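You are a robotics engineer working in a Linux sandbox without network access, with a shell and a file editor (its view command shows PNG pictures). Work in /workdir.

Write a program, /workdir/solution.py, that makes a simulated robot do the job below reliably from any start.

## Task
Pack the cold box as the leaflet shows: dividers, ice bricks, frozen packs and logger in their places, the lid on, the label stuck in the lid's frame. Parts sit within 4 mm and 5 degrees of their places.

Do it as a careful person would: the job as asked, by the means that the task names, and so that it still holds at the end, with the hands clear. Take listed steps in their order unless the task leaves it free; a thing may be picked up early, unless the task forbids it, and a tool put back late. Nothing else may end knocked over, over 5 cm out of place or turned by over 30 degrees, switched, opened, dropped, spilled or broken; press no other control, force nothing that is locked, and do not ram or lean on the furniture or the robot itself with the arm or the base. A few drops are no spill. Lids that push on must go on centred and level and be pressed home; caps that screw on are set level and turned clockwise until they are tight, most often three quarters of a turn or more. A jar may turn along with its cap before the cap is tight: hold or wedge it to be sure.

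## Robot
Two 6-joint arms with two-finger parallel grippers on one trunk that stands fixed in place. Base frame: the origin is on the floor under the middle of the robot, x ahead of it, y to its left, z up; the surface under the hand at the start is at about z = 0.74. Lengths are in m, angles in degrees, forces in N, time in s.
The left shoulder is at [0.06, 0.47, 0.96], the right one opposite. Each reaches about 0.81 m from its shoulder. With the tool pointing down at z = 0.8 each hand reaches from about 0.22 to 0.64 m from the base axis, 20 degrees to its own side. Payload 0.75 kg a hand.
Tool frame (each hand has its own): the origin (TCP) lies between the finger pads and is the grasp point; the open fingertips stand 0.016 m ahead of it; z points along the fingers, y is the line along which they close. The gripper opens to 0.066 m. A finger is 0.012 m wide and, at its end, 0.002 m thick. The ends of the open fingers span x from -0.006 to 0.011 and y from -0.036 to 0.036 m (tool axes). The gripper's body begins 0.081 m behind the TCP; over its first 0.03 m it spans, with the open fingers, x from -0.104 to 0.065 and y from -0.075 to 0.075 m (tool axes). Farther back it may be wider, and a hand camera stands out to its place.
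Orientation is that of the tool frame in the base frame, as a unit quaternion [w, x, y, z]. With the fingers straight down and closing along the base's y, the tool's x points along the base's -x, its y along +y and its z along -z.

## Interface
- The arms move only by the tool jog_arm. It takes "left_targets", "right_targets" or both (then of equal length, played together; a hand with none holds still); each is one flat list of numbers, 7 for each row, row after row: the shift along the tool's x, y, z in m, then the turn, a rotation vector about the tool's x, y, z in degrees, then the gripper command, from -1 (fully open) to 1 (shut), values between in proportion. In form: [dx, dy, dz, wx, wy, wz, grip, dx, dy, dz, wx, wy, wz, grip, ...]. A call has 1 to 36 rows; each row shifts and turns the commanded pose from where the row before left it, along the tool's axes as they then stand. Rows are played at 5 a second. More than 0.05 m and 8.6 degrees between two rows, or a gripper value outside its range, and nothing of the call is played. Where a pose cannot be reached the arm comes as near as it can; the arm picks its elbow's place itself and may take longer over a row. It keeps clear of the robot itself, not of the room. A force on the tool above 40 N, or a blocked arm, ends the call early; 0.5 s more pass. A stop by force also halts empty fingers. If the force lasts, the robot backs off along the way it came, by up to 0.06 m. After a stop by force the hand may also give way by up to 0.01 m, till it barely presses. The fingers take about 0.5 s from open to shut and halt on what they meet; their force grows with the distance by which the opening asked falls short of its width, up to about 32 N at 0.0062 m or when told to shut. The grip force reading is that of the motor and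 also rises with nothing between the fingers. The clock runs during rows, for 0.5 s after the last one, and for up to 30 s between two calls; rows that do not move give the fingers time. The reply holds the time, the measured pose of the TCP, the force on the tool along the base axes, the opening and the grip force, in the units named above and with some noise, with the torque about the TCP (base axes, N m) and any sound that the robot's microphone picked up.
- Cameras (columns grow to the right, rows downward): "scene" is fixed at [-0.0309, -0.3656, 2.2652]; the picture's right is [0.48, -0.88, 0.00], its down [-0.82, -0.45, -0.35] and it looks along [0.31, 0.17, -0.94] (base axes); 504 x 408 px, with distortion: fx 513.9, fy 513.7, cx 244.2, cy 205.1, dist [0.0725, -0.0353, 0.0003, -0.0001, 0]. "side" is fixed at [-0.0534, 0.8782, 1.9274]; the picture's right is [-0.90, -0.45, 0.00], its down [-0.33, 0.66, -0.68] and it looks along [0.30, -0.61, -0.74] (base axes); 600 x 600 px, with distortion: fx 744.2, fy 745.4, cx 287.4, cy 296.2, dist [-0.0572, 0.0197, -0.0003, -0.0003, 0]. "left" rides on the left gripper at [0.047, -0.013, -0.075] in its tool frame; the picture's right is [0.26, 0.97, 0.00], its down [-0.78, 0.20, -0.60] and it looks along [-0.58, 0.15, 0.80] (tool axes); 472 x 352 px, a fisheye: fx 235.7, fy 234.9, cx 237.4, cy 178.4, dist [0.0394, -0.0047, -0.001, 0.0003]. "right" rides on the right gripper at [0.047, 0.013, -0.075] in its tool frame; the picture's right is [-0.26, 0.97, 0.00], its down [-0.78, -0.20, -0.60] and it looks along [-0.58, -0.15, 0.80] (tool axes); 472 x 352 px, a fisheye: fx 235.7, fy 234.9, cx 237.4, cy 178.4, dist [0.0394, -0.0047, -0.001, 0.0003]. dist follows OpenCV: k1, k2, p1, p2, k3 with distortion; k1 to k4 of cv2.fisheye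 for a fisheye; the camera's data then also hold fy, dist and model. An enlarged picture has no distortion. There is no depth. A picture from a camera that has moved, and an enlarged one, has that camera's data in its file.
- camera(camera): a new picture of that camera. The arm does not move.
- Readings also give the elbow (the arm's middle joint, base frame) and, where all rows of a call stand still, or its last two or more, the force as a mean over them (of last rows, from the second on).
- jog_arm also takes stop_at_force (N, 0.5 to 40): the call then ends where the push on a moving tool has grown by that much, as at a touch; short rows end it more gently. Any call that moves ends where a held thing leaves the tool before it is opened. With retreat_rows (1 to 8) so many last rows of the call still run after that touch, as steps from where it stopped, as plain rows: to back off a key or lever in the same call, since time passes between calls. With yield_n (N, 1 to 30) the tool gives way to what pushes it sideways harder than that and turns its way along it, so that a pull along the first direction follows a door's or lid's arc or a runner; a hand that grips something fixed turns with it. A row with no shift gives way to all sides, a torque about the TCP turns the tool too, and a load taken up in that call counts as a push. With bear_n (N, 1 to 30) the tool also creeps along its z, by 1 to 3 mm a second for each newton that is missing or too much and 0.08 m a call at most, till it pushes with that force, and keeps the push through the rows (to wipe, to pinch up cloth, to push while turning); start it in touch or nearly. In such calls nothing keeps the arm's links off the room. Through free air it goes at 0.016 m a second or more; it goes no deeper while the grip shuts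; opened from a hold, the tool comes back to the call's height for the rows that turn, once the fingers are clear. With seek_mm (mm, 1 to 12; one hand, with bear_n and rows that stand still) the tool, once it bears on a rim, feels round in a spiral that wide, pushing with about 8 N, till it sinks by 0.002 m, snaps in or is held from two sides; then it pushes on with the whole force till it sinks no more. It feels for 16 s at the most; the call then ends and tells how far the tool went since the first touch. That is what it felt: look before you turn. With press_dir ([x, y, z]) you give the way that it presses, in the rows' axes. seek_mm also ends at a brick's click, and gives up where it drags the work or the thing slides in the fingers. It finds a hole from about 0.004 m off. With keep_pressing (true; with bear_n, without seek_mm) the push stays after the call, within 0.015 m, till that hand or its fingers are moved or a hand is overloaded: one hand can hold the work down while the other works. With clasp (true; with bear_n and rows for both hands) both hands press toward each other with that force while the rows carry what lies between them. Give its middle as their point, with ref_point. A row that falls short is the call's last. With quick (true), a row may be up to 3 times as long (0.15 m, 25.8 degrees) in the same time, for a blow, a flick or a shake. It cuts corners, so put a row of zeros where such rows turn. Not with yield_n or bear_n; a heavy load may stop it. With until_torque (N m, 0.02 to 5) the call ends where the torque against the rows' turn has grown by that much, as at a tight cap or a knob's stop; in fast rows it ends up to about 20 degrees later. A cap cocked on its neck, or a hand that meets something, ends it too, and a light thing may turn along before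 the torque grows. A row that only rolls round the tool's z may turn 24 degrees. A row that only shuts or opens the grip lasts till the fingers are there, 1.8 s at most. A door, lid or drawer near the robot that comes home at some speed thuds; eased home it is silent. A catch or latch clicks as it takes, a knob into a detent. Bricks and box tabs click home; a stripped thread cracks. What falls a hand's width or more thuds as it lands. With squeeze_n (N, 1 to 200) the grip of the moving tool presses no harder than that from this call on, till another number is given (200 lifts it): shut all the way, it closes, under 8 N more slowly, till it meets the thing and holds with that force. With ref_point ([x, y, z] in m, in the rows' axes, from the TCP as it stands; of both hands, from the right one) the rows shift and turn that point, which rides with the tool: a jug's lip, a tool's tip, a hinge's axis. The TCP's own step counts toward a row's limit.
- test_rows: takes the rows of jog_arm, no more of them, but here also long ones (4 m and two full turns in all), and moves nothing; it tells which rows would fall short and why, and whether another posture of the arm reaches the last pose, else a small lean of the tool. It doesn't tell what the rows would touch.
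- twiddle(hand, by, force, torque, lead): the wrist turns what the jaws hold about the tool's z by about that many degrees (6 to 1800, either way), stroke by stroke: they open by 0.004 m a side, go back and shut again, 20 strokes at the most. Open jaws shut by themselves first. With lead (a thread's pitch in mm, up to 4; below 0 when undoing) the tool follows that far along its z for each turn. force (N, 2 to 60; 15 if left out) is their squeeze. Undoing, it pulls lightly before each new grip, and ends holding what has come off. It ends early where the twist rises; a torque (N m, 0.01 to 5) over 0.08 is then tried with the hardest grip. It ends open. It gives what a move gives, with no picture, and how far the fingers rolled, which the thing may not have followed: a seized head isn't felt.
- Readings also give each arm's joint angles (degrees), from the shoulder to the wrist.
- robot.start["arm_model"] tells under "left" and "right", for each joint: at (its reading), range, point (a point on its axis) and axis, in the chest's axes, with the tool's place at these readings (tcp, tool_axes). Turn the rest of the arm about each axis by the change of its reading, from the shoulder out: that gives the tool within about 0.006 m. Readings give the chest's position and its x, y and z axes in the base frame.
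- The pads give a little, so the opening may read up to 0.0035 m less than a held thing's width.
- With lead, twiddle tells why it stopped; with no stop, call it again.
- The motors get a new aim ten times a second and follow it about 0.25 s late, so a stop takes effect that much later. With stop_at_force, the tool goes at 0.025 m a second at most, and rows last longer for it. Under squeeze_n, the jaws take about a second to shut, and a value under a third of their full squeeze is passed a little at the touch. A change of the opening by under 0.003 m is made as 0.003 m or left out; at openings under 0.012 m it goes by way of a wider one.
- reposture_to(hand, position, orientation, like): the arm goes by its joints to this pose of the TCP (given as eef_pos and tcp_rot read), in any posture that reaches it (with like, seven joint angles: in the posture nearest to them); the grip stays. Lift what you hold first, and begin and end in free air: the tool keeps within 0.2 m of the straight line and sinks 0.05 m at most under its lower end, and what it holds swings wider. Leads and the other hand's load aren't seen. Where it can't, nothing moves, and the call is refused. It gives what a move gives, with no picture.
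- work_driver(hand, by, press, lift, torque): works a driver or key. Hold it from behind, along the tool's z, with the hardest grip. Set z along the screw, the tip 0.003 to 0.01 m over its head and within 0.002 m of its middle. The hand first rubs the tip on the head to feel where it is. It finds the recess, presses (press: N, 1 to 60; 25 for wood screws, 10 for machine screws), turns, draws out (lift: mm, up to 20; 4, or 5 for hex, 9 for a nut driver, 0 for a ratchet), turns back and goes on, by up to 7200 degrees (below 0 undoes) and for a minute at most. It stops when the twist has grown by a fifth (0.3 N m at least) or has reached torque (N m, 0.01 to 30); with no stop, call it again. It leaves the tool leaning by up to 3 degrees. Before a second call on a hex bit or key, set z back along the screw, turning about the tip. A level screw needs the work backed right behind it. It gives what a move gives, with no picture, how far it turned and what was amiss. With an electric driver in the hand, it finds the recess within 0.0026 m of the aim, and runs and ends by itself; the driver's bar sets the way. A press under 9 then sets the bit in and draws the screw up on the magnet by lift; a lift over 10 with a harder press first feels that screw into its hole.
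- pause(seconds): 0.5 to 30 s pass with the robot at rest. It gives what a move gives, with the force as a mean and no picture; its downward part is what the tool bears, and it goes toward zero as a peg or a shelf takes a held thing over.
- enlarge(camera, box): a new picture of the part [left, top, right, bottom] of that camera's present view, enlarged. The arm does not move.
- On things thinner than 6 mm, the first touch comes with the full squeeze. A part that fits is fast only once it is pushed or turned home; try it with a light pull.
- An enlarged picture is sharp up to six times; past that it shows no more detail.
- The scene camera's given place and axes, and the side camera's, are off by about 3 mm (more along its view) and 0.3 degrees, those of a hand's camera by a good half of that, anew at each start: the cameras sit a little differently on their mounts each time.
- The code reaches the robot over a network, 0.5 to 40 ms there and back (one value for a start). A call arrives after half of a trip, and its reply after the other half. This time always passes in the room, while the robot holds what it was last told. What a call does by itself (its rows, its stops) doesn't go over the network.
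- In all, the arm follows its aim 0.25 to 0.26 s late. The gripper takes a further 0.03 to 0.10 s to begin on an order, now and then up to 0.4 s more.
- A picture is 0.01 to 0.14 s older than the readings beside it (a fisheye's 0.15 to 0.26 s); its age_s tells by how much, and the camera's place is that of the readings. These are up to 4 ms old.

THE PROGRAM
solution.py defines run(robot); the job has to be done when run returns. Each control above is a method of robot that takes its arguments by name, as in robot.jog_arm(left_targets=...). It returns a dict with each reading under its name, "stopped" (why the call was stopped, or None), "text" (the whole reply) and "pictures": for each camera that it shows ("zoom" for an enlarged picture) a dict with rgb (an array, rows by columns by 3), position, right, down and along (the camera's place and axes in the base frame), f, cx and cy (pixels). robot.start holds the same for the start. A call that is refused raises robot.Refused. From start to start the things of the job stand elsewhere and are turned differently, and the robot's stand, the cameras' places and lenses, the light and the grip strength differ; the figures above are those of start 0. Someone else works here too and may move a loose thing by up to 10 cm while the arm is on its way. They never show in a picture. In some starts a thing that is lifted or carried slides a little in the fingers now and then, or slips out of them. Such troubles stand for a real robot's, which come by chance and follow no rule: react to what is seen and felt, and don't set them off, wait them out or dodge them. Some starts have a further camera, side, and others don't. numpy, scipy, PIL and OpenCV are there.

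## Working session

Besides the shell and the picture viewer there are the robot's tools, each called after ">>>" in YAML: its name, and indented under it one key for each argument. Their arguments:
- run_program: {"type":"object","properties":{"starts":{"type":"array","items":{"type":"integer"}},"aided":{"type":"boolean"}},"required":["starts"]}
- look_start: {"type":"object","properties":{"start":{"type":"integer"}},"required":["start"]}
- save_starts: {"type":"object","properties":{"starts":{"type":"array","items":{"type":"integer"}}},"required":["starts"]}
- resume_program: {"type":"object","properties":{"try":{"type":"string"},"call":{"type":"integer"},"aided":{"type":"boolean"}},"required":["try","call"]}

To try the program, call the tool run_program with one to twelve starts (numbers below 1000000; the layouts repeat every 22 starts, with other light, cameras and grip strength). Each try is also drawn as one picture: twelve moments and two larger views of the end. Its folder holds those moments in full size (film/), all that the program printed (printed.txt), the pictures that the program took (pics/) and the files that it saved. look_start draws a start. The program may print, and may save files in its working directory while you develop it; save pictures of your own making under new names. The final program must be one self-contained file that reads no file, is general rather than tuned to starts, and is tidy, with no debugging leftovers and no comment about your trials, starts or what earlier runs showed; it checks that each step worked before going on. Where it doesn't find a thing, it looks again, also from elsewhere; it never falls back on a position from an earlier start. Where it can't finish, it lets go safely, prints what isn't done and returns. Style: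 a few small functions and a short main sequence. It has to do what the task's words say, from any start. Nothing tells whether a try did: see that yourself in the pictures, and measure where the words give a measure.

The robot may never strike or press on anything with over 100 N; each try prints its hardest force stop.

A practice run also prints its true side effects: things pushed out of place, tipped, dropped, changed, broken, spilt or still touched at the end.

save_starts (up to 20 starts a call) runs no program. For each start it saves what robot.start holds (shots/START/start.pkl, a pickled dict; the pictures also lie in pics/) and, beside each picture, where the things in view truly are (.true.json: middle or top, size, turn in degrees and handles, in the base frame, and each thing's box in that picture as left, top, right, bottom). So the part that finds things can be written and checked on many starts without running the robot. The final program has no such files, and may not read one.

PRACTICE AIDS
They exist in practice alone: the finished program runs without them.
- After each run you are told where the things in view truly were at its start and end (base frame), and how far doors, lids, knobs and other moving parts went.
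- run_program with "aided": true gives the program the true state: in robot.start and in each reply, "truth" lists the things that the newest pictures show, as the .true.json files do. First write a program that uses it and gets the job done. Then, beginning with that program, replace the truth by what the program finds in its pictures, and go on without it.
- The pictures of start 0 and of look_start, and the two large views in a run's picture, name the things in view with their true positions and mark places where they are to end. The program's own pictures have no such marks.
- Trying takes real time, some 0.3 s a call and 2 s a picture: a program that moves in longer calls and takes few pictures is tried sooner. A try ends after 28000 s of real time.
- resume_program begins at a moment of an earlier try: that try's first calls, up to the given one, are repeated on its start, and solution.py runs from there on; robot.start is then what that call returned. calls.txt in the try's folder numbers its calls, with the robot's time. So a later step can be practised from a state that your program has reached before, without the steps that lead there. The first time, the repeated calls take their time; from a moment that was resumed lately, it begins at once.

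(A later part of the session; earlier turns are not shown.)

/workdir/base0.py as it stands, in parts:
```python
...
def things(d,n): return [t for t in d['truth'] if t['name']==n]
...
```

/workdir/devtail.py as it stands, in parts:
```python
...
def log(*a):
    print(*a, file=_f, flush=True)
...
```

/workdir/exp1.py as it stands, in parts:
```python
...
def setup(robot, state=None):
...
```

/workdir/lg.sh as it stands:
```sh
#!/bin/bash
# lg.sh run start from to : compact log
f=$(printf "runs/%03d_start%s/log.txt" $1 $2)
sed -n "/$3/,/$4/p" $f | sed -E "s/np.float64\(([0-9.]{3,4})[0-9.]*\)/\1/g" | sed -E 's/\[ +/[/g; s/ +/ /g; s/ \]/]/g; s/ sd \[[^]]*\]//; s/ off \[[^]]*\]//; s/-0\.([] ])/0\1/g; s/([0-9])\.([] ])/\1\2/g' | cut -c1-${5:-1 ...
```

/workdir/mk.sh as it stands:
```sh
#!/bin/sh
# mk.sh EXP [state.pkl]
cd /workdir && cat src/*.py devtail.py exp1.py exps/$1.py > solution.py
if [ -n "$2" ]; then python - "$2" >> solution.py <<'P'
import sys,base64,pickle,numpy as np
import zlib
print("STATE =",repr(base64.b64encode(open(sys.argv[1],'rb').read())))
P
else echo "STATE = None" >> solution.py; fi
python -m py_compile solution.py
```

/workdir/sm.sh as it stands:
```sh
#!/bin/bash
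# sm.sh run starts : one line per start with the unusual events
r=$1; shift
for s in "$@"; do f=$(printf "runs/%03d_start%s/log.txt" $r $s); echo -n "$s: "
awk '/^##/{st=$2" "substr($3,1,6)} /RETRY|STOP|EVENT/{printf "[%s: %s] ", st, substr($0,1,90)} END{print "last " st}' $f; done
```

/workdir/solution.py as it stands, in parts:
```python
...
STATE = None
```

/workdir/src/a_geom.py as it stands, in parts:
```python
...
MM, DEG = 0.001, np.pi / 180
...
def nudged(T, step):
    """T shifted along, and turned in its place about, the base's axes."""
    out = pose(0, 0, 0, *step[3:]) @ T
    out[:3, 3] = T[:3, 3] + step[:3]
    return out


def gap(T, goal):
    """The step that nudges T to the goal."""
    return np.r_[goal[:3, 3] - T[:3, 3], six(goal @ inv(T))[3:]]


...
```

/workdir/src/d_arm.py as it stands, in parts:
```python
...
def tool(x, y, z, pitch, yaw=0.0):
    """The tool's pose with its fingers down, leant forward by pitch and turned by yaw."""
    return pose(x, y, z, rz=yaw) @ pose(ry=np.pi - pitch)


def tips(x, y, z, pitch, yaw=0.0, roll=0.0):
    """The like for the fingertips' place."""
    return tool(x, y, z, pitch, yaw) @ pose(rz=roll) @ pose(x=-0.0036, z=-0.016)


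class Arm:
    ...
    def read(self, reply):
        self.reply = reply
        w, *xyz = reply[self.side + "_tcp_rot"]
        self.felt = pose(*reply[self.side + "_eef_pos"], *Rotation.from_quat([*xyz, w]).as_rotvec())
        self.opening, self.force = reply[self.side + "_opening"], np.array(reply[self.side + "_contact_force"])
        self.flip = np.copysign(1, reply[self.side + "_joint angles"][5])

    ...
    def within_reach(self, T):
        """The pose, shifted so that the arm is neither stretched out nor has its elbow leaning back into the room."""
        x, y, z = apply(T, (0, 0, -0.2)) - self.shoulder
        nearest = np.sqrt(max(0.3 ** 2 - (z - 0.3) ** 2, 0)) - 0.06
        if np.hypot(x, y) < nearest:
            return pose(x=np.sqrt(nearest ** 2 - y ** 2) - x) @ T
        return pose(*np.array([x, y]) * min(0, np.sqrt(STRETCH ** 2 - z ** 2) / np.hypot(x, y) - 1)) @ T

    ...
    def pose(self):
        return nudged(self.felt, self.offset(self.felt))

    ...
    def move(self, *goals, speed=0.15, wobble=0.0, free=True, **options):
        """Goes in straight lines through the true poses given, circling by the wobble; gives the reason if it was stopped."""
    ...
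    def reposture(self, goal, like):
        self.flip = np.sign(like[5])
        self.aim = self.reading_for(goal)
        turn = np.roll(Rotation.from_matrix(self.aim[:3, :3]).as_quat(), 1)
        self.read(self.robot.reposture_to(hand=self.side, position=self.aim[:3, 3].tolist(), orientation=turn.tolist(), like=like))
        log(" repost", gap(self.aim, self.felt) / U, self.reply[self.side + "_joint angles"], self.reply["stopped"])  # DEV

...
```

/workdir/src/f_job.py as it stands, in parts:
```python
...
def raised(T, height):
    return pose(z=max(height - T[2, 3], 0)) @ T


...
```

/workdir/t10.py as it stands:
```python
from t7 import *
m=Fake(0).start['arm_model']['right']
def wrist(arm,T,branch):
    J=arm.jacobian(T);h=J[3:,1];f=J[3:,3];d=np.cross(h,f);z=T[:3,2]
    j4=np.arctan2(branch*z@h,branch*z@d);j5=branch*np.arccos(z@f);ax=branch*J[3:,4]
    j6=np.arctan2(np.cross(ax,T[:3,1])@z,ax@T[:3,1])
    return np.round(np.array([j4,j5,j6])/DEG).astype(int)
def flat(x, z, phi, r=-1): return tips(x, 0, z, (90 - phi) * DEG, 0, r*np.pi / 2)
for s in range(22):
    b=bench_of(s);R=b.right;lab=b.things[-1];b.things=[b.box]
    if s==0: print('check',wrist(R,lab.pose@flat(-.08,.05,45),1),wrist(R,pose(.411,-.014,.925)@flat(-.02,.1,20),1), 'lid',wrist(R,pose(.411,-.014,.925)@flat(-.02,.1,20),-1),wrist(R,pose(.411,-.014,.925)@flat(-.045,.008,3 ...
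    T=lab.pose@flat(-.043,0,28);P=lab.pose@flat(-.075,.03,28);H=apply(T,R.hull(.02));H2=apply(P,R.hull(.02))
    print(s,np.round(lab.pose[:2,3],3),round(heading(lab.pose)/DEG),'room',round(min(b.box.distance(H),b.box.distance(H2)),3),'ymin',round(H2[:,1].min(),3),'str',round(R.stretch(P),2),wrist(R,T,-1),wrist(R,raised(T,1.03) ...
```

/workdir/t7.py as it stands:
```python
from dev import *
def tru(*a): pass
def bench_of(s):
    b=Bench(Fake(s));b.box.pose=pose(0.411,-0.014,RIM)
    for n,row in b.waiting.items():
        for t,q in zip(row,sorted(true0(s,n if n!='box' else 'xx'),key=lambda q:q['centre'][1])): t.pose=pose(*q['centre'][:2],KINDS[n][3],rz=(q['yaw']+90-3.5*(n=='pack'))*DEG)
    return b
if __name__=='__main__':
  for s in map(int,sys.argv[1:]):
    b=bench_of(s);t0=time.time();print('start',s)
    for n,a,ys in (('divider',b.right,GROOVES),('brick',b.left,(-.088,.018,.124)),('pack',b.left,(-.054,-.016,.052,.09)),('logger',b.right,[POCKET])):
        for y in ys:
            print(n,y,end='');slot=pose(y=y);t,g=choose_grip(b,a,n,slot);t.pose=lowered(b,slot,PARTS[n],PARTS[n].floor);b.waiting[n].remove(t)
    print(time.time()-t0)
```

>>> run_program:
  starts: [9,20,10,3]
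  aided: true

```text
start 9: the program crashed; ended at 39 s after 28 calls; force stops 0; side effects: none; picture: runs/020_start9/film.png
truly, at the start (base frame, m): card divider middle [0.364, -0.231, 0.799], turned -94.0 degrees; card divider middle [0.361, -0.27, 0.799], turned -94.0 degrees; card divider middle [0.358, -0.31, 0.799], turned -94.0 degrees; card divider middle [0.355, -0.35, 0.799], turned -94.0 degrees; card divider middle [0.353, -0.39, 0.799], turned -94.0 degrees; card divider middle [0.35, -0.43, 0.799], turned -94.0 degrees; ice brick middle [0.608, 0.327, 0.805], turned -105.0 degrees; ice brick middle [0.593, 0.271, 0.805], turned -105.0 degrees; ice brick middle [0.579, 0.214, 0.805], turned -105.0 degrees; frozen portion pack middle [0.354, 0.426, 0.808], turned -80.0 degrees; frozen portion pack middle [0.362, 0.362, 0.808], turned -80.0 degrees; frozen portion pack middle [0.369, 0.299, 0.808], turned -80.0 degrees; frozen portion pack middle [0.376, 0.235, 0.808], turned -80.0 degrees; temperature logger middle [0.544, -0.303, 0.782], turned -92.0 degrees; cold box lid middle [0.651, -0.015, 0.765], turned -90.0 degrees; shipping label middle [0.554, -0.413, 0.815], turned -125.0 degrees
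truly, at the end (base frame, m): card divider middle [0.364, -0.231, 0.799], turned -94.0 degrees; card divider middle [0.361, -0.27, 0.799], turned -94.0 degrees; card divider middle [0.358, -0.31, 0.799], turned -94.0 degrees; card divider middle [0.355, -0.35, 0.799], turned -94.0 degrees; card divider middle [0.353, -0.39, 0.799], turned -94.0 degrees; card divider middle [0.35, -0.43, 0.799], turned -94.0 degrees; ice brick middle [0.608, 0.327, 0.805], turned -105.0 degrees; ice brick middle [0.593, 0.271, 0.805], turned -105.0 degrees; ice brick middle [0.579, 0.214, 0.805], turned -105.0 degrees; frozen portion pack middle [0.354, 0.426, 0.808], turned -80.0 degrees; frozen portion pack middle [0.362, 0.362, 0.808], turned -80.0 degrees; frozen portion pack middle [0.369, 0.299, 0.808], turned -80.0 degrees; frozen portion pack middle [0.376, 0.235, 0.808], turned -80.0 degrees; temperature logger middle [0.544, -0.303, 0.782], turned -92.0 degrees; cold box lid middle [0.651, -0.015, 0.765], turned -90.0 degrees; shipping label middle [0.554, -0.413, 0.815], turned -125.0 degrees
Traceback (most recent call last):
  File "solution.py", line 979, in run
    try: main(robot)
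         ~~~~^^^^^^^
  File "solution.py", line 1014, in main
    stow(g, a, n, y)
    ~~~~^^^^^^^^^^^^
  File "solution.py", line 824, in stow
    raise Unfinished(name + " not picked")
<run_path>.Unfinished: divider not picked

start 20: the program crashed; ended at 39 s after 28 calls; force stops 0; side effects: none; picture: runs/020_start20/film.png
truly, at the start (base frame, m): card divider middle [0.406, -0.227, 0.799], turned -93.0 degrees; card divider middle [0.404, -0.267, 0.799], turned -93.0 degrees; card divider middle [0.402, -0.307, 0.799], turned -93.0 degrees; card divider middle [0.401, -0.346, 0.799], turned -93.0 degrees; card divider middle [0.399, -0.386, 0.799], turned -93.0 degrees; card divider middle [0.397, -0.426, 0.799], turned -93.0 degrees; ice brick middle [0.604, 0.326, 0.805], turned -77.0 degrees; ice brick middle [0.618, 0.269, 0.805], turned -77.0 degrees; ice brick middle [0.631, 0.213, 0.805], turned -77.0 degrees; frozen portion pack middle [0.399, 0.416, 0.808], turned -87.0 degrees; frozen portion pack middle [0.398, 0.352, 0.808], turned -87.0 degrees; frozen portion pack middle [0.397, 0.288, 0.808], turned -87.0 degrees; frozen portion pack middle [0.397, 0.224, 0.808], turned -87.0 degrees; temperature logger middle [0.631, -0.229, 0.782], turned -62.0 degrees; cold box lid middle [0.65, -0.02, 0.765], turned -93.0 degrees; shipping label middle [0.606, -0.446, 0.815], turned -55.0 degrees
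truly, at the end (base frame, m): card divider middle [0.406, -0.227, 0.799], turned -93.0 degrees; card divider middle [0.404, -0.267, 0.799], turned -93.0 degrees; card divider middle [0.402, -0.307, 0.799], turned -93.0 degrees; card divider middle [0.401, -0.346, 0.799], turned -93.0 degrees; card divider middle [0.399, -0.386, 0.799], turned -93.0 degrees; card divider middle [0.397, -0.426, 0.799], turned -93.0 degrees; ice brick middle [0.604, 0.326, 0.805], turned -77.0 degrees; ice brick middle [0.618, 0.269, 0.805], turned -77.0 degrees; ice brick middle [0.631, 0.213, 0.805], turned -77.0 degrees; frozen portion pack middle [0.399, 0.416, 0.808], turned -87.0 degrees; frozen portion pack middle [0.398, 0.352, 0.808], turned -87.0 degrees; frozen portion pack middle [0.397, 0.288, 0.808], turned -87.0 degrees; frozen portion pack middle [0.397, 0.224, 0.808], turned -87.0 degrees; temperature logger middle [0.631, -0.229, 0.782], turned -62.0 degrees; cold box lid middle [0.65, -0.02, 0.765], turned -93.0 degrees; shipping label middle [0.606, -0.446, 0.815], turned -55.0 degrees
Traceback (most recent call last):
  File "solution.py", line 979, in run
    try: main(robot)
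         ~~~~^^^^^^^
  File "solution.py", line 1014, in main
    stow(g, a, n, y)
    ~~~~^^^^^^^^^^^^
  File "solution.py", line 824, in stow
    raise Unfinished(name + " not picked")
<run_path>.Unfinished: divider not picked

start 10: the program crashed; ended at 39 s after 28 calls; force stops 0; side effects: none; picture: runs/020_start10/film.png
truly, at the start (base frame, m): card divider middle [0.401, -0.28, 0.799], turned -106.0 degrees; card divider middle [0.39, -0.319, 0.799], turned -106.0 degrees; card divider middle [0.379, -0.357, 0.799], turned -106.0 degrees; card divider middle [0.368, -0.396, 0.799], turned -106.0 degrees; card divider middle [0.357, -0.434, 0.799], turned -106.0 degrees; card divider middle [0.346, -0.473, 0.799], turned -106.0 degrees; ice brick middle [0.674, 0.313, 0.805], turned -119.0 degrees; ice brick middle [0.646, 0.263, 0.805], turned -119.0 degrees; ice brick middle [0.618, 0.212, 0.805], turned -119.0 degrees; frozen portion pack middle [0.343, 0.433, 0.808], turned -86.0 degrees; frozen portion pack middle [0.343, 0.369, 0.808], turned -86.0 degrees; frozen portion pack middle [0.343, 0.305, 0.808], turned -86.0 degrees; frozen portion pack middle [0.343, 0.241, 0.808], turned -86.0 degrees; temperature logger middle [0.619, -0.218, 0.782], turned -88.0 degrees; cold box lid middle [0.651, -0.015, 0.765], turned -90.0 degrees; shipping label middle [0.594, -0.379, 0.815], turned -121.0 degrees
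truly, at the end (base frame, m): card divider middle [0.401, -0.28, 0.799], turned -106.0 degrees; card divider middle [0.39, -0.319, 0.799], turned -106.0 degrees; card divider middle [0.379, -0.357, 0.799], turned -106.0 degrees; card divider middle [0.368, -0.396, 0.799], turned -106.0 degrees; card divider middle [0.357, -0.434, 0.799], turned -106.0 degrees; card divider middle [0.346, -0.473, 0.799], turned -106.0 degrees; ice brick middle [0.674, 0.313, 0.805], turned -119.0 degrees; ice brick middle [0.646, 0.263, 0.805], turned -119.0 degrees; ice brick middle [0.618, 0.212, 0.805], turned -119.0 degrees; frozen portion pack middle [0.343, 0.433, 0.808], turned -86.0 degrees; frozen portion pack middle [0.343, 0.369, 0.808], turned -86.0 degrees; frozen portion pack middle [0.343, 0.305, 0.808], turned -86.0 degrees; frozen portion pack middle [0.343, 0.241, 0.808], turned -86.0 degrees; temperature logger middle [0.619, -0.218, 0.782], turned -88.0 degrees; cold box lid middle [0.651, -0.015, 0.765], turned -90.0 degrees; shipping label middle [0.594, -0.379, 0.815], turned -121.0 degrees
Traceback (most recent call last):
  File "solution.py", line 979, in run
    try: main(robot)
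         ~~~~^^^^^^^
  File "solution.py", line 1014, in main
    stow(g, a, n, y)
    ~~~~^^^^^^^^^^^^
  File "solution.py", line 824, in stow
    raise Unfinished(name + " not picked")
<run_path>.Unfinished: divider not picked

start 3: the program crashed; ended at 39 s after 28 calls; force stops 0; side effects: none; picture: runs/020_start3/film.png
truly, at the start (base frame, m): card divider middle [0.399, -0.268, 0.799], turned -106.0 degrees; card divider middle [0.389, -0.306, 0.799], turned -106.0 degrees; card divider middle [0.378, -0.345, 0.799], turned -106.0 degrees; card divider middle [0.367, -0.383, 0.799], turned -106.0 degrees; card divider middle [0.356, -0.422, 0.799], turned -106.0 degrees; card divider middle [0.346, -0.46, 0.799], turned -106.0 degrees; ice brick middle [0.615, 0.317, 0.805], turned -62.0 degrees; ice brick middle [0.642, 0.265, 0.805], turned -62.0 degrees; ice brick middle [0.669, 0.214, 0.805], turned -62.0 degrees; frozen portion pack middle [0.433, 0.425, 0.808], turned -102.0 degrees; frozen portion pack middle [0.416, 0.363, 0.808], turned -102.0 degrees; frozen portion pack middle [0.4, 0.302, 0.808], turned -102.0 degrees; frozen portion pack middle [0.383, 0.24, 0.808], turned -102.0 degrees; temperature logger middle [0.524, -0.225, 0.782], turned -100.0 degrees; cold box lid middle [0.651, -0.015, 0.765], turned -90.0 degrees; shipping label middle [0.563, -0.373, 0.815], turned -89.0 degrees
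truly, at the end (base frame, m): card divider middle [0.399, -0.268, 0.799], turned -106.0 degrees; card divider middle [0.389, -0.306, 0.799], turned -106.0 degrees; card divider middle [0.378, -0.345, 0.799], turned -106.0 degrees; card divider middle [0.367, -0.383, 0.799], turned -106.0 degrees; card divider middle [0.356, -0.422, 0.799], turned -106.0 degrees; card divider middle [0.346, -0.46, 0.799], turned -106.0 degrees; ice brick middle [0.615, 0.317, 0.805], turned -62.0 degrees; ice brick middle [0.642, 0.265, 0.805], turned -62.0 degrees; ice brick middle [0.669, 0.214, 0.805], turned -62.0 degrees; frozen portion pack middle [0.433, 0.425, 0.808], turned -102.0 degrees; frozen portion pack middle [0.416, 0.363, 0.808], turned -102.0 degrees; frozen portion pack middle [0.4, 0.302, 0.808], turned -102.0 degrees; frozen portion pack middle [0.383, 0.24, 0.808], turned -102.0 degrees; temperature logger middle [0.524, -0.225, 0.782], turned -100.0 degrees; cold box lid middle [0.651, -0.015, 0.765], turned -90.0 degrees; shipping label middle [0.563, -0.373, 0.815], turned -89.0 degrees
Traceback (most recent call last):
  File "solution.py", line 979, in run
    try: main(robot)
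         ~~~~^^^^^^^
  File "solution.py", line 1014, in main
    stow(g, a, n, y)
    ~~~~^^^^^^^^^^^^
  File "solution.py", line 824, in stow
    raise Unfinished(name + " not picked")
<run_path>.Unfinished: divider not picked
```

```bash
cd /workdir && ./sm.sh 20 9 20 10 3; for s in 9 20 10 3; do ./lg.sh 20 $s "## label" zzz 250 | grep -E "sight|repost"; done
```

```text
9: last divider 0.109
20: last divider 0.109
10: last divider 0.109
3: last divider 0.109
```

```bash
cd /workdir && ./lg.sh 20 3 "survey box" zzz 200; ./lg.sh 15 3 "survey box" "## div" 200 | grep -E "loc|survey (box|lid)"; grep -E "see" runs/020_start{9,10,20}/log.txt | cut -c1-200 | tail -4
```

```text
survey box [416.5 -9.4 905 0 0 -0.4] [0.868] # 0
survey lid [657.6 -9.9 770 0 0 -0.5] [0.987] # 1
survey divider [348.2 -454.8 854 0 0 -15.9] [0.762 0.922 0.954 0.982 0.798 0.922] # 2
survey brick [677.1 219.5 866 0 0 27.6] [0.77 0.778 0.746] # 3
survey pack [390.1 245.6 872 0 0 -15.5] [0.511 0.607 0.719 0.624] # 4
survey logger [528.7 -223.9 825 0 0 1.1] [0.5] # 5
survey label [567 -369 815 0 0 0.6] [1] # 6
 mv l 17.3 [0.355 0.05 0.972] miss [-1.6 -0.6 -3.5 0.4 0.5 0] F [-7.6 11.5 -1.8] 0.066
 see l 0.78 None box [416.3 -9.3 -0.4] bo0.78/438 li0.97/70 br0.95/58 pa0.14/20 pa0.19/13 pa0.51/22 pa0.52/16 # 7
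 loc l [3.6 -5.4 5.9 0.7 -4.9 -3.2]
 mv l 22.8 [0.418 0.262 1.075] miss [-0.6 1.2 -0.5 -0.9 0.7 -0.2] F [-7.8 -0.6 -2.9] 0.066
 see l 0.68 None box [416.6 -8.8 -0.3] bo0.68/630 li0.66/258 di0.67/90 di0.22/29 di0.36/46 di0.23/29 di0.39/9 br0.86/42 br0.53/9 la0.73/48 # 8
 loc l [1.6 4 -4.3 2.1 0.2 0.5]
 mv r 26.4 [0.356 -0.069 0.972] miss [-0.3 -0.3 -3.5 -0.3 0.2 0] F [-7.2 -9.8 -2.4] 0.066
 see r 0.79 None box [415.4 -8.3 -0.6] bo0.79/408 li0.88/72 di0.41/11 di0.78/51 di0.73/68 di0.74/95 di0.72/84 di0.65/54 # 9
 loc r [3.1 2.7 -1 0.3 2.8 0.8]
 mv r 32.5 [0.411 -0.279 1.074] miss [-1.2 -0.4 -1.4 0.9 0.4 0.3] F [-8.6 -0.1 -2.7] 0.066
 see r 0.73 None box [415.6 -8.8 -0.7] bo0.73/664 li0.91/342 br0.45/53 br0.35/20 br0.83/35 pa0.60/12 pa0.37/41 pa0.70/81 pa0.82/96 # 10
 loc r [-1.4 1.4 4 2.4 -0.8 -0.8]
## divider 0.109
 plan -0.043 6 [65 -0.05 -0.088 0.59 0.257 0.008]
 mv r 38.9 [0.396 -0.273 1.033] miss [107.5 -2.2 145.4 -2 5.9 47.9] F [6.8 2.3 0] 0.066
 see r 0.0 [0 0 0 0 0 0] box [415.5 -9.1 -0.8] bo0.78/354 li0.85/152 br0.67/42 br0.47/19 br0.87/34 pa0.48/15 pa0.68/34 pa0.88/53 la0.97/74 # 11
 loc r [-1.8 0.2 -2.9 0.8 1.1 0]
 TRUE [0.389, -0.306, 0.799] -106.0 0 [0.744, 0.854] est-true [2.4 -0.1 0] rot [0 0 -15.2]
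survey box [416.5 -9.4 905 0 0 -0.4] [0.868] # 0
survey lid [658.4 -9.4 768 0 0 -0.5] [0.998] # 1
 loc l [4.1 -5.2 5.3 0.9 -4.7 -3.5] None bo0.78/439 li1.00/73 br0.94/58 pa0.17/24 pa0.16/11 pa0.53/23 pa0.57/17 # 7
 loc l [2 3.9 -3.8 2.2 0.5 0.5] None bo0.68/628 li0.56/226 di0.68/92 di0.29/38 di0.34/44 di0.25/31 di0.39/9 br0.84/42 la0.94/62 # 8
 loc r [4.6 0.8 -0.3 0.5 3 0.8] None bo0.79/407 li0.80/66 di0.56/14 di0.68/45 di0.74/70 di0.71/92 di0.72/84 di0.65/55 # 9
 loc r [1.2 2.8 3.2 2.2 -0.4 -0.5] None bo0.73/668 li0.82/315 br0.43/51 br0.34/19 br0.67/29 pa0.82/18 pa0.25/28 pa0.69/79 pa0.79/93 # 10
runs/020_start20/log.txt:  see l 0.74 None box [413.1  -8.8   0.3] bo0.74/681 li0.83/312 di0.68/88 di0.90/117 di0.57/72 br0.95/41 lo0.88/50 la0.95/108
runs/020_start20/log.txt:  see r 0.8 None box [412.1  -8.    0.1] bo0.80/481 li1.00/74 di0.72/42 di0.94/76 di0.75/80 di0.73/83 di0.72/78 di0.60/45
runs/020_start20/log.txt:  see r 0.72 None box [412.6  -8.7   0. ] bo0.72/671 li0.83/331 br0.46/41 br0.28/11 br1.00/43 pa0.35/37 pa0.81/88 pa0.79/85 lo0.95/39
runs/020_start20/log.txt:  see r 0.0 [0. 0. 0. 0. 0. 0.] box [412.5  -8.9   0. ] bo0.71/289 li0.82/132 br0.59/30 br0.38/12 br1.00/39 pa0.68/15 pa0.71/15 pa0.74/14 lo0.76/25 la0.98/63
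```

```bash
cd /workdir && ls runs/020_start3 | head -20; tail -5 runs/020_start3/calls.txt | cut -c1-300; ./lg.sh 15 3 "## divider 0.109" "grip" 120;  python - <<'E'
exec(open('t10.py').read().split('def flat')[0])
for s,p in ((3,65),(0,55)):
    b=bench_of(s);R=b.right;t=b.things[6 if s==3 else 7]
    G=t.pose@tips(-.05,0,-.018,p*DEG);B=pose(z=.02)@G@pose(z=-.05)
    W=[b.box.pose @ tool(0, -0.27, 0.17, 50 * DEG, 90 * DEG),raised(B,1.0),B,G,raised(G,1.04),b.box.pose@pose(0,.109,.135)@tips(-.05,0,-.018,p*DEG)]
    for A,C in zip(W,W[1:]): print(s,[wrist(R,R.within_reach(nudged(A,gap(A,C)*k)),1).tolist() for k in (0.2,.4,.6,.8,1)])
E
```

```text
calls.txt
film
film.png
jl.pkl
log.pkl
log.txt
pics
printed.txt
solution.py
24 26.5 s camera
25 32.5 s jog_arm
26 32.5 s camera
27 38.9 s jog_arm
28 38.9 s camera
## divider 0.109
 plan -0.043 6 [65 -0.05 -0.088 0.59 0.257 0.008]
 mv r 41.5 [0.35 -0.275 1.035] miss [62.1 -3.2 147.6 -2.8 6.6 49.7] F [5.2 1.7 1.3] 0.066
 loc r [-2.1 0.3 -3.1 0.8 0.9 -0.1] [1 -0.2 0.3 0 0 -0.1] bo0.83/544 li0.80/82 di0.79/11 di0.63/12 br0.71/39 br0.56/22 b # 11
 TRUE [0.389, -0.306, 0.799] -106.0 0 [0.744, 0.854] est-true [0.7 -0.1 0.3] rot [0 0 -15.6]
 mv r 46.9 [0.304 -0.271 0.865] miss [1.8 4.6 4.3 0.5 -0.4 -0.1] F [0.9 -3.2 2.9] 0.026
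 mv r 48.6 [0.333 -0.281 0.848] miss [0.2 3.2 1.8 0.4 -0.3 0.2] F [-1.8 0.8 3.5] 0.026
 grip r 0.003 27.8
3 [[55, 55, -87], [53, 27, -70], [-57, 11, 58], [-77, 53, 106], [-67, 78, 126]]
3 [[-68, 76, 131], [-70, 74, 136], [-71, 73, 141], [-73, 71, 147], [-75, 69, 152]]
3 [[-77, 68, 154], [-80, 67, 156], [-83, 66, 158], [-86, 65, 160], [-88, 64, 162]]
3 [[-84, 65, 152], [-80, 66, 142], [-76, 68, 132], [-73, 71, 123], [-70, 73, 114]]
3 [[-69, 75, 114], [-69, 75, 111], [-68, 76, 105], [-67, 78, 97], [-64, 82, 81]]
0 [[53, 61, -88], [52, 42, -75], [41, 22, -51], [-39, 14, 43], [-69, 39, 94]]
0 [[-73, 41, 103], [-75, 46, 112], [-73, 54, 123], [-78, 52, 131], [-84, 51, 140]]
0 [[-89, 50, 144], [-94, 49, 149], [-99, 48, 153], [-105, 48, 157], [-109, 48, 161]]
0 [[-98, 45, 144], [-85, 45, 127], [-74, 47, 111], [-68, 40, 94], [-59, 39, 79]]
0 [[-61, 58, 96], [-61, 62, 97], [-58, 67, 95], [-56, 74, 88], [-53, 87, 73]]
```

```bash
cd /workdir && cat > exps/sing.py <<'E'
def brief(r, side="right"): return [l for l in r["text"].split("\n") if not l.startswith(("left_", "right_", "chest")) or l.startswith(side + "_joint")]
def main(robot):
    g = setup(robot, STATE); R = g.right; t = g.things[6]
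    G = t.pose @ tips(-.05, 0, -.018, 65 * DEG); B = raised(pose(z=.02) @ G @ pose(z=-.05), 1.0); post = R.pose; like = R.reply["right_joint angles"]
    R.move(B); log(brief(R.reply))
    R.move(B); log(brief(R.reply))
    R.reposture(post, like)
    for k in np.linspace(0.1, 1, 19):
        R.move(nudged(post, gap(post, B) * k)); log(brief(R.reply))
    R.reposture(post, like)
    # straight through and just beside the singularity
    for dy in (0, 3, 8):
        R.reposture(tool(0.55, -0.4, 1.05, 30 * DEG, (8 + dy) * DEG), [8, 0, 0, 100, 0, 50, 0])
        R.move(tool(0.55, -0.4, 1.0, 85 * DEG, (8 + dy) * DEG)); log(dy, brief(R.reply))
        R.move(tool(0.55, -0.4, 1.05, 30 * DEG, (8 + dy) * DEG)); log(dy, brief(R.reply))
E
./mk.sh sing
```

```text
(no output)
```

>>> run_program:
  starts: [3]
  aided: true

```text
start 3: the program ran to its end; ended at 85 s after 58 calls; force stops 0; side effects: none; picture: runs/021_start3/film.png
truly, at the start (base frame, m): card divider middle [0.399, -0.268, 0.799], turned -106.0 degrees; card divider middle [0.389, -0.306, 0.799], turned -106.0 degrees; card divider middle [0.378, -0.345, 0.799], turned -106.0 degrees; card divider middle [0.367, -0.383, 0.799], turned -106.0 degrees; card divider middle [0.356, -0.422, 0.799], turned -106.0 degrees; card divider middle [0.346, -0.46, 0.799], turned -106.0 degrees; ice brick middle [0.615, 0.317, 0.805], turned -62.0 degrees; ice brick middle [0.642, 0.265, 0.805], turned -62.0 degrees; ice brick middle [0.669, 0.214, 0.805], turned -62.0 degrees; frozen portion pack middle [0.433, 0.425, 0.808], turned -102.0 degrees; frozen portion pack middle [0.416, 0.363, 0.808], turned -102.0 degrees; frozen portion pack middle [0.4, 0.302, 0.808], turned -102.0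 degrees; frozen portion pack middle [0.383, 0.24, 0.808], turned -102.0 degrees; temperature logger middle [0.524, -0.225, 0.782], turned -100.0 degrees; cold box lid middle [0.651, -0.015, 0.765], turned -90.0 degrees; shipping label middle [0.563, -0.373, 0.815], turned -89.0 degrees
truly, at the end (base frame, m): card divider middle [0.399, -0.268, 0.799], turned -106.0 degrees; card divider middle [0.389, -0.306, 0.799], turned -106.0 degrees; card divider middle [0.378, -0.345, 0.799], turned -106.0 degrees; card divider middle [0.367, -0.383, 0.799], turned -106.0 degrees; card divider middle [0.356, -0.422, 0.799], turned -106.0 degrees; card divider middle [0.346, -0.46, 0.799], turned -106.0 degrees; ice brick middle [0.615, 0.317, 0.805], turned -62.0 degrees; ice brick middle [0.642, 0.265, 0.805], turned -62.0 degrees; ice brick middle [0.669, 0.214, 0.805], turned -62.0 degrees; frozen portion pack middle [0.433, 0.425, 0.808], turned -102.0 degrees; frozen portion pack middle [0.416, 0.363, 0.808], turned -102.0 degrees; frozen portion pack middle [0.4, 0.302, 0.808], turned -102.0 degrees; frozen portion pack middle [0.383, 0.24, 0.808], turned -102.0 degrees; temperature logger middle [0.524, -0.225, 0.782], turned -100.0 degrees; cold box lid middle [0.651, -0.015, 0.765], turned -90.0 degrees; shipping label middle [0.563, -0.373, 0.815], turned -89.0 degrees
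```

```bash
cd /workdir && ./lg.sh 21 3 "pic 10" zzz 700 | sed -E "s/ F \[.*//; s/right_joint angles//" | tr '\n' ' ' | sed 's/ mv r/\nmv/g' | cut -c1-600
```

```text
 pic 10  loc r [-1 2 4.3 2.6 -0.7 -0.9] 
mv 36.2 [0.396 -0.273 1.032] miss [107.6 -2.1 31.9 -1.9 5.8 47.8] ['t: 36.2', ': [29.8, -22.2, 0.0, 137.8, 22.3, 5.6, -25.3]', "right hand out of reach, approached as far as the arm can: row 12 (row 12: the arm can't take that pose from this posture; short by 0.003 m and 5.0 degrees)", "right joints allow a turn about the tool's z of: [200.0, -160.0]"] 
mv 36.9 [0.395 -0.274 1.031] miss [107.2 -3.2 30.8 -1.6 5.7 47.1] ['t: 36.9', ': [30.1, -22.3, 0.0, 138.1, 17.9, 5.0, -20.3]', "right hand out of reach, approached as far as the arm can: row 1 (row 1: the arm can't take that pose from this posture; short by 0.003 m and 3.0 degrees)", "right joints allow a turn about the tool's z of: [200.0, -170.0]"]  repost [-3.201 -0.199 -8.801 -0.891 1.208 0.121] [6.3, -1.0, 0.0, 104.8, 50.4, 77.0, -94.0] None 
mv 40.4 [0.396 -0.279 1.062] miss [-1 -2.6 -8.7 -0.8 1.2 -0.2] ['t: 40.4', ': [6.9, -8.2, 0.0, 114.9, 53.0, 65.9, -91.1]', "right joints allow a turn about the tool's z of: [260.0, -80.0]"] 
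mv 41.5 [0.392 -0.277 1.064] miss [0.2 -0.4 -2.6 0 0.4 0.2] ['t: 41.5', ': [8.0, -12.0, 0.0, 119.1, 55.0, 60.2, -89.6]', "right joints allow a turn about the tool's z of: [260.0, -80.0]"] 
mv 42.6 [0.385 -0.276 1.061] miss [-0.1 0.6 -1.8 0.1 0.3 0.4] ['t: 42.6', ': [9.7, -15.5, 0.0, 123.6, 56.3, 53.9, -87.4]', "right joints allow a turn about the tool's z of: [260.0, -80.0]"] 
mv 43.8 [0.379 -0.276 1.058] miss [0.2 -0.4 -1.3 0.1 0.2 0] ['t: 43.8', ': [11.7, -19.1, 0.0, 127.8, 57.1, 47.2, -84.4]', "right joints allow a turn about the tool's z of: [260.0, -90.0]"] 
mv 44.9 [0.373 -0.275 1.054] miss [-0.2 0.9 -0.8 0 -0.4 -0.2] ['t: 44.9', ': [15.0, -22.6, 0.0, 131.9, 57.3, 39.3, -80.6]', "right joints allow a turn about the tool's z of: [250.0, -90.0]"] 
mv 46.0 [0.382 -0.275 1.051] miss [15.4 0 0.1 0 0 -0.1] ['t: 46.0', ': [17.1, -22.6, 0.0, 132.8, 57.2, 32.7, -76.9]', "right joints allow a turn about the tool's z of: [250.0, -100.0]"] 
mv 47.1 [0.389 -0.274 1.048] miss [28.4 0.5 0.7 0 -0.1 0.1] ['t: 47.1', ': [20.0, -22.5, 0.0, 133.9, 56.4, 25.5, -72.6]', "right joints allow a turn about the tool's z of: [250.0, -100.0]"] 
mv 48.3 [0.395 -0.275 1.044] miss [40.2 -0.4 1.1 0.3 -0.3 0.1] ['t: 48.3', ': [22.8, -22.5, 0.0, 135.2, 55.8, 18.1, -68.2]', "right joints allow a turn about the tool's z of: [240.0, -110.0]"] 
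mv 49.4 [0.398 -0.274 1.041] miss [49.5 0.7 2.1 0.4 -0.5 0.1] ['t: 49.4', ': [26.7, -22.4, 0.0, 136.3, 47.9, 10.2, -56.1]', "right joints allow a turn about the tool's z of: [230.0, -120.0]"] 
mv 50.7 [0.398 -0.274 1.036] miss [55.4 -0.5 0.6 0.4 0.2 0.2] ['t: 50.7', ': [30.4, -22.4, 0.0, 137.4, 6.6, 4.8, -10.4]', "right joints allow a turn about the tool's z of: [190.0, -190.0]"] 
mv 52.1 [0.397 -0.275 1.035] miss [60.3 -0.9 3.3 0.5 -0.5 0.9] ['t: 52.1', ': [34.4, -22.4, 0.0, 138.5, -66.7, 7.0, 67.0]', "right joints allow a turn about the tool's z of: [110.0, -250.0]"] 
mv 53.4 [0.386 -0.274 1.027] miss [55.9 -1 0 -0.3 -0.1 0.5] ['t: 53.4', ': [40.8, -22.5, 0.0, 140.2, -83.9, 17.0, 89.7]', "right joints allow a turn about the tool's z of: [80.0, -260.0]"] 
mv 54.7 [0.374 -0.275 1.023] miss [49.2 -1.8 -0.3 0 -0.1 0.5] ['t: 54.7', ': [47.2, -22.6, 0.0, 141.7, -86.6, 26.8, 98.9]', "right joints allow a turn about the tool's z of: [70.0, -270.0]"] 
mv 56.0 [0.353 -0.274 1.02] miss [34.7 -1.7 0.6 -0.1 -0.3 0.3] ['t: 56.0', ': [55.7, -22.8, 0.0, 143.0, -85.2, 38.7, 104.9]', "right joints allow a turn about the tool's z of: [70.0, -280.0]"] 
mv 57.2 [0.319 -0.274 1.017] miss [6.8 -1.5 1.2 -0.2 -0.2 0.1] ['t: 57.2', ': [67.3, -23.0, 0.0, 144.4, -80.6, 53.0, 110.7]', "right joints allow a turn about the tool's z of: [60.0, -280.0]"] 
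mv 58.3 [0.306 -0.273 1.012] miss [0 -1 0.4 -0.4 -0.3 0.4] ['t: 58.3', ': [72.8, -20.0, 0.0, 143.5, -78.1, 61.2, 115.8]', "right joints allow a turn about the tool's z of: [50.0, -290.0]"] 
mv 59.4 [0.3 -0.273 1.009] miss [0.4 -0.7 0.9 0.2 -0.2 0.3] ['t: 59.4', ': [75.6, -16.6, 0.0, 141.6, -75.8, 67.0, 120.7]', "right joints allow a turn about the tool's z of: [50.0, -290.0]"] 
mv 60.6 [0.294 -0.272 1.004] miss [0.1 -0.3 0.5 -0.2 0 0.3] ['t: 60.6', ': [77.9, -12.7, 0.0, 139.4, -73.1, 72.6, 124.7]', "right joints allow a turn about the tool's z of: [50.0, -300.0]"] 
mv 61.7 [0.288 -0.271 1.001] miss [0.5 0.3 1.3 0.1 -0.1 -0.1] ['t: 61.7', ': [79.4, -9.1, 0.0, 136.8, -70.2, 77.4, 128.7]', "right joints allow a turn about the tool's z of: [40.0, -300.0]"]  repost [-4.201 0.301 -8.901 -0.783 1.316 0.08] [6.3, -1.1, 0.0, 105.0, 50.5, 77.1, -93.9] None  repost [-4.155 -2.723 -11.037 -0.399 1.842 0.023] [8.3, 6.5, 0.0, 90.6, -2.0, 54.3, 1.1] None 
mv 69.2 [0.545 -0.402 1] miss [-4.6 -2.5 0 -3.7 27.7 -0.3] 0 ['t: 69.2', ': [8.3, 0.0, 0.0, 120.7, 17.1, 2.0, -17.8]', "right hand out of reach, approached as far as the arm can: row 7 (row 7: the arm can't take that pose from this posture; short by 0.003 m and 2.0 degrees)", "right joints allow a turn about the tool's z of: [260.0, -190.0]"] 
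mv 71.5 [0.554 -0.401 1.056] miss [4.3 -0.6 6.3 -0.8 5.5 0.2] 0 ['t: 71.5', ': [8.5, 10.0, 0.0, 81.5, -2.1, 63.6, 1.3]', "right joints allow a turn about the tool's z of: [170.0, -170.0]"]  repost [0.794 2.265 -14.626 -0.371 1.99 0.028] [8.2, 7.8, 0.0, 89.6, -0.2, 54.4, -2.7] None 
mv 74.3 [0.548 -0.394 1.001] miss [-1.5 5.5 0.6 -5 28.8 1] 3 ['t: 74.3', ': [7.3, 0.8, 0.0, 118.9, 46.6, 6.7, -49.5]', "right hand out of reach, approached as far as the arm can: row 7 (row 7: the arm can't take that pose from this posture; short by 0.004 m and 4.0 degrees)", "right joints allow a turn about the tool's z of: [230.0, -130.0]"] 
mv 76.8 [0.564 -0.403 1.056] miss [13.8 -2.9 5.8 -3.6 15.1 -0.2] 3 ['t: 76.8', ': [8.0, 18.9, 0.0, 66.4, -2.1, 79.7, -1.8]', "right joints allow a turn about the tool's z of: [170.0, -170.0]"]  repost [0.866 1.971 -14.999 -0.256 2.177 -0.111] [6.9, 8.1, 0.0, 89.2, 3.7, 55.0, -10.3] None 
mv 81.4 [0.548 -0.398 0.99] miss [-1.9 1.9 -10.2 -0.1 1.5 0.1] 8 ['t: 81.4', ': [3.4, 9.4, 0.0, 132.2, 157.4, 46.0, -165.2]', "right joints allow a turn about the tool's z of: [340.0, -10.0]"] 
mv 84.6 [0.549 -0.404 1.046] miss [-1.2 -3.6 -4.3 -0.3 0.4 -0.4] 8 ['t: 84.6', ': [6.3, 6.4, 0.0, 90.0, 3.5, 54.2, -10.4]', "right joints allow a turn about the tool's z of: [180.0, -160.0]"] 
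```

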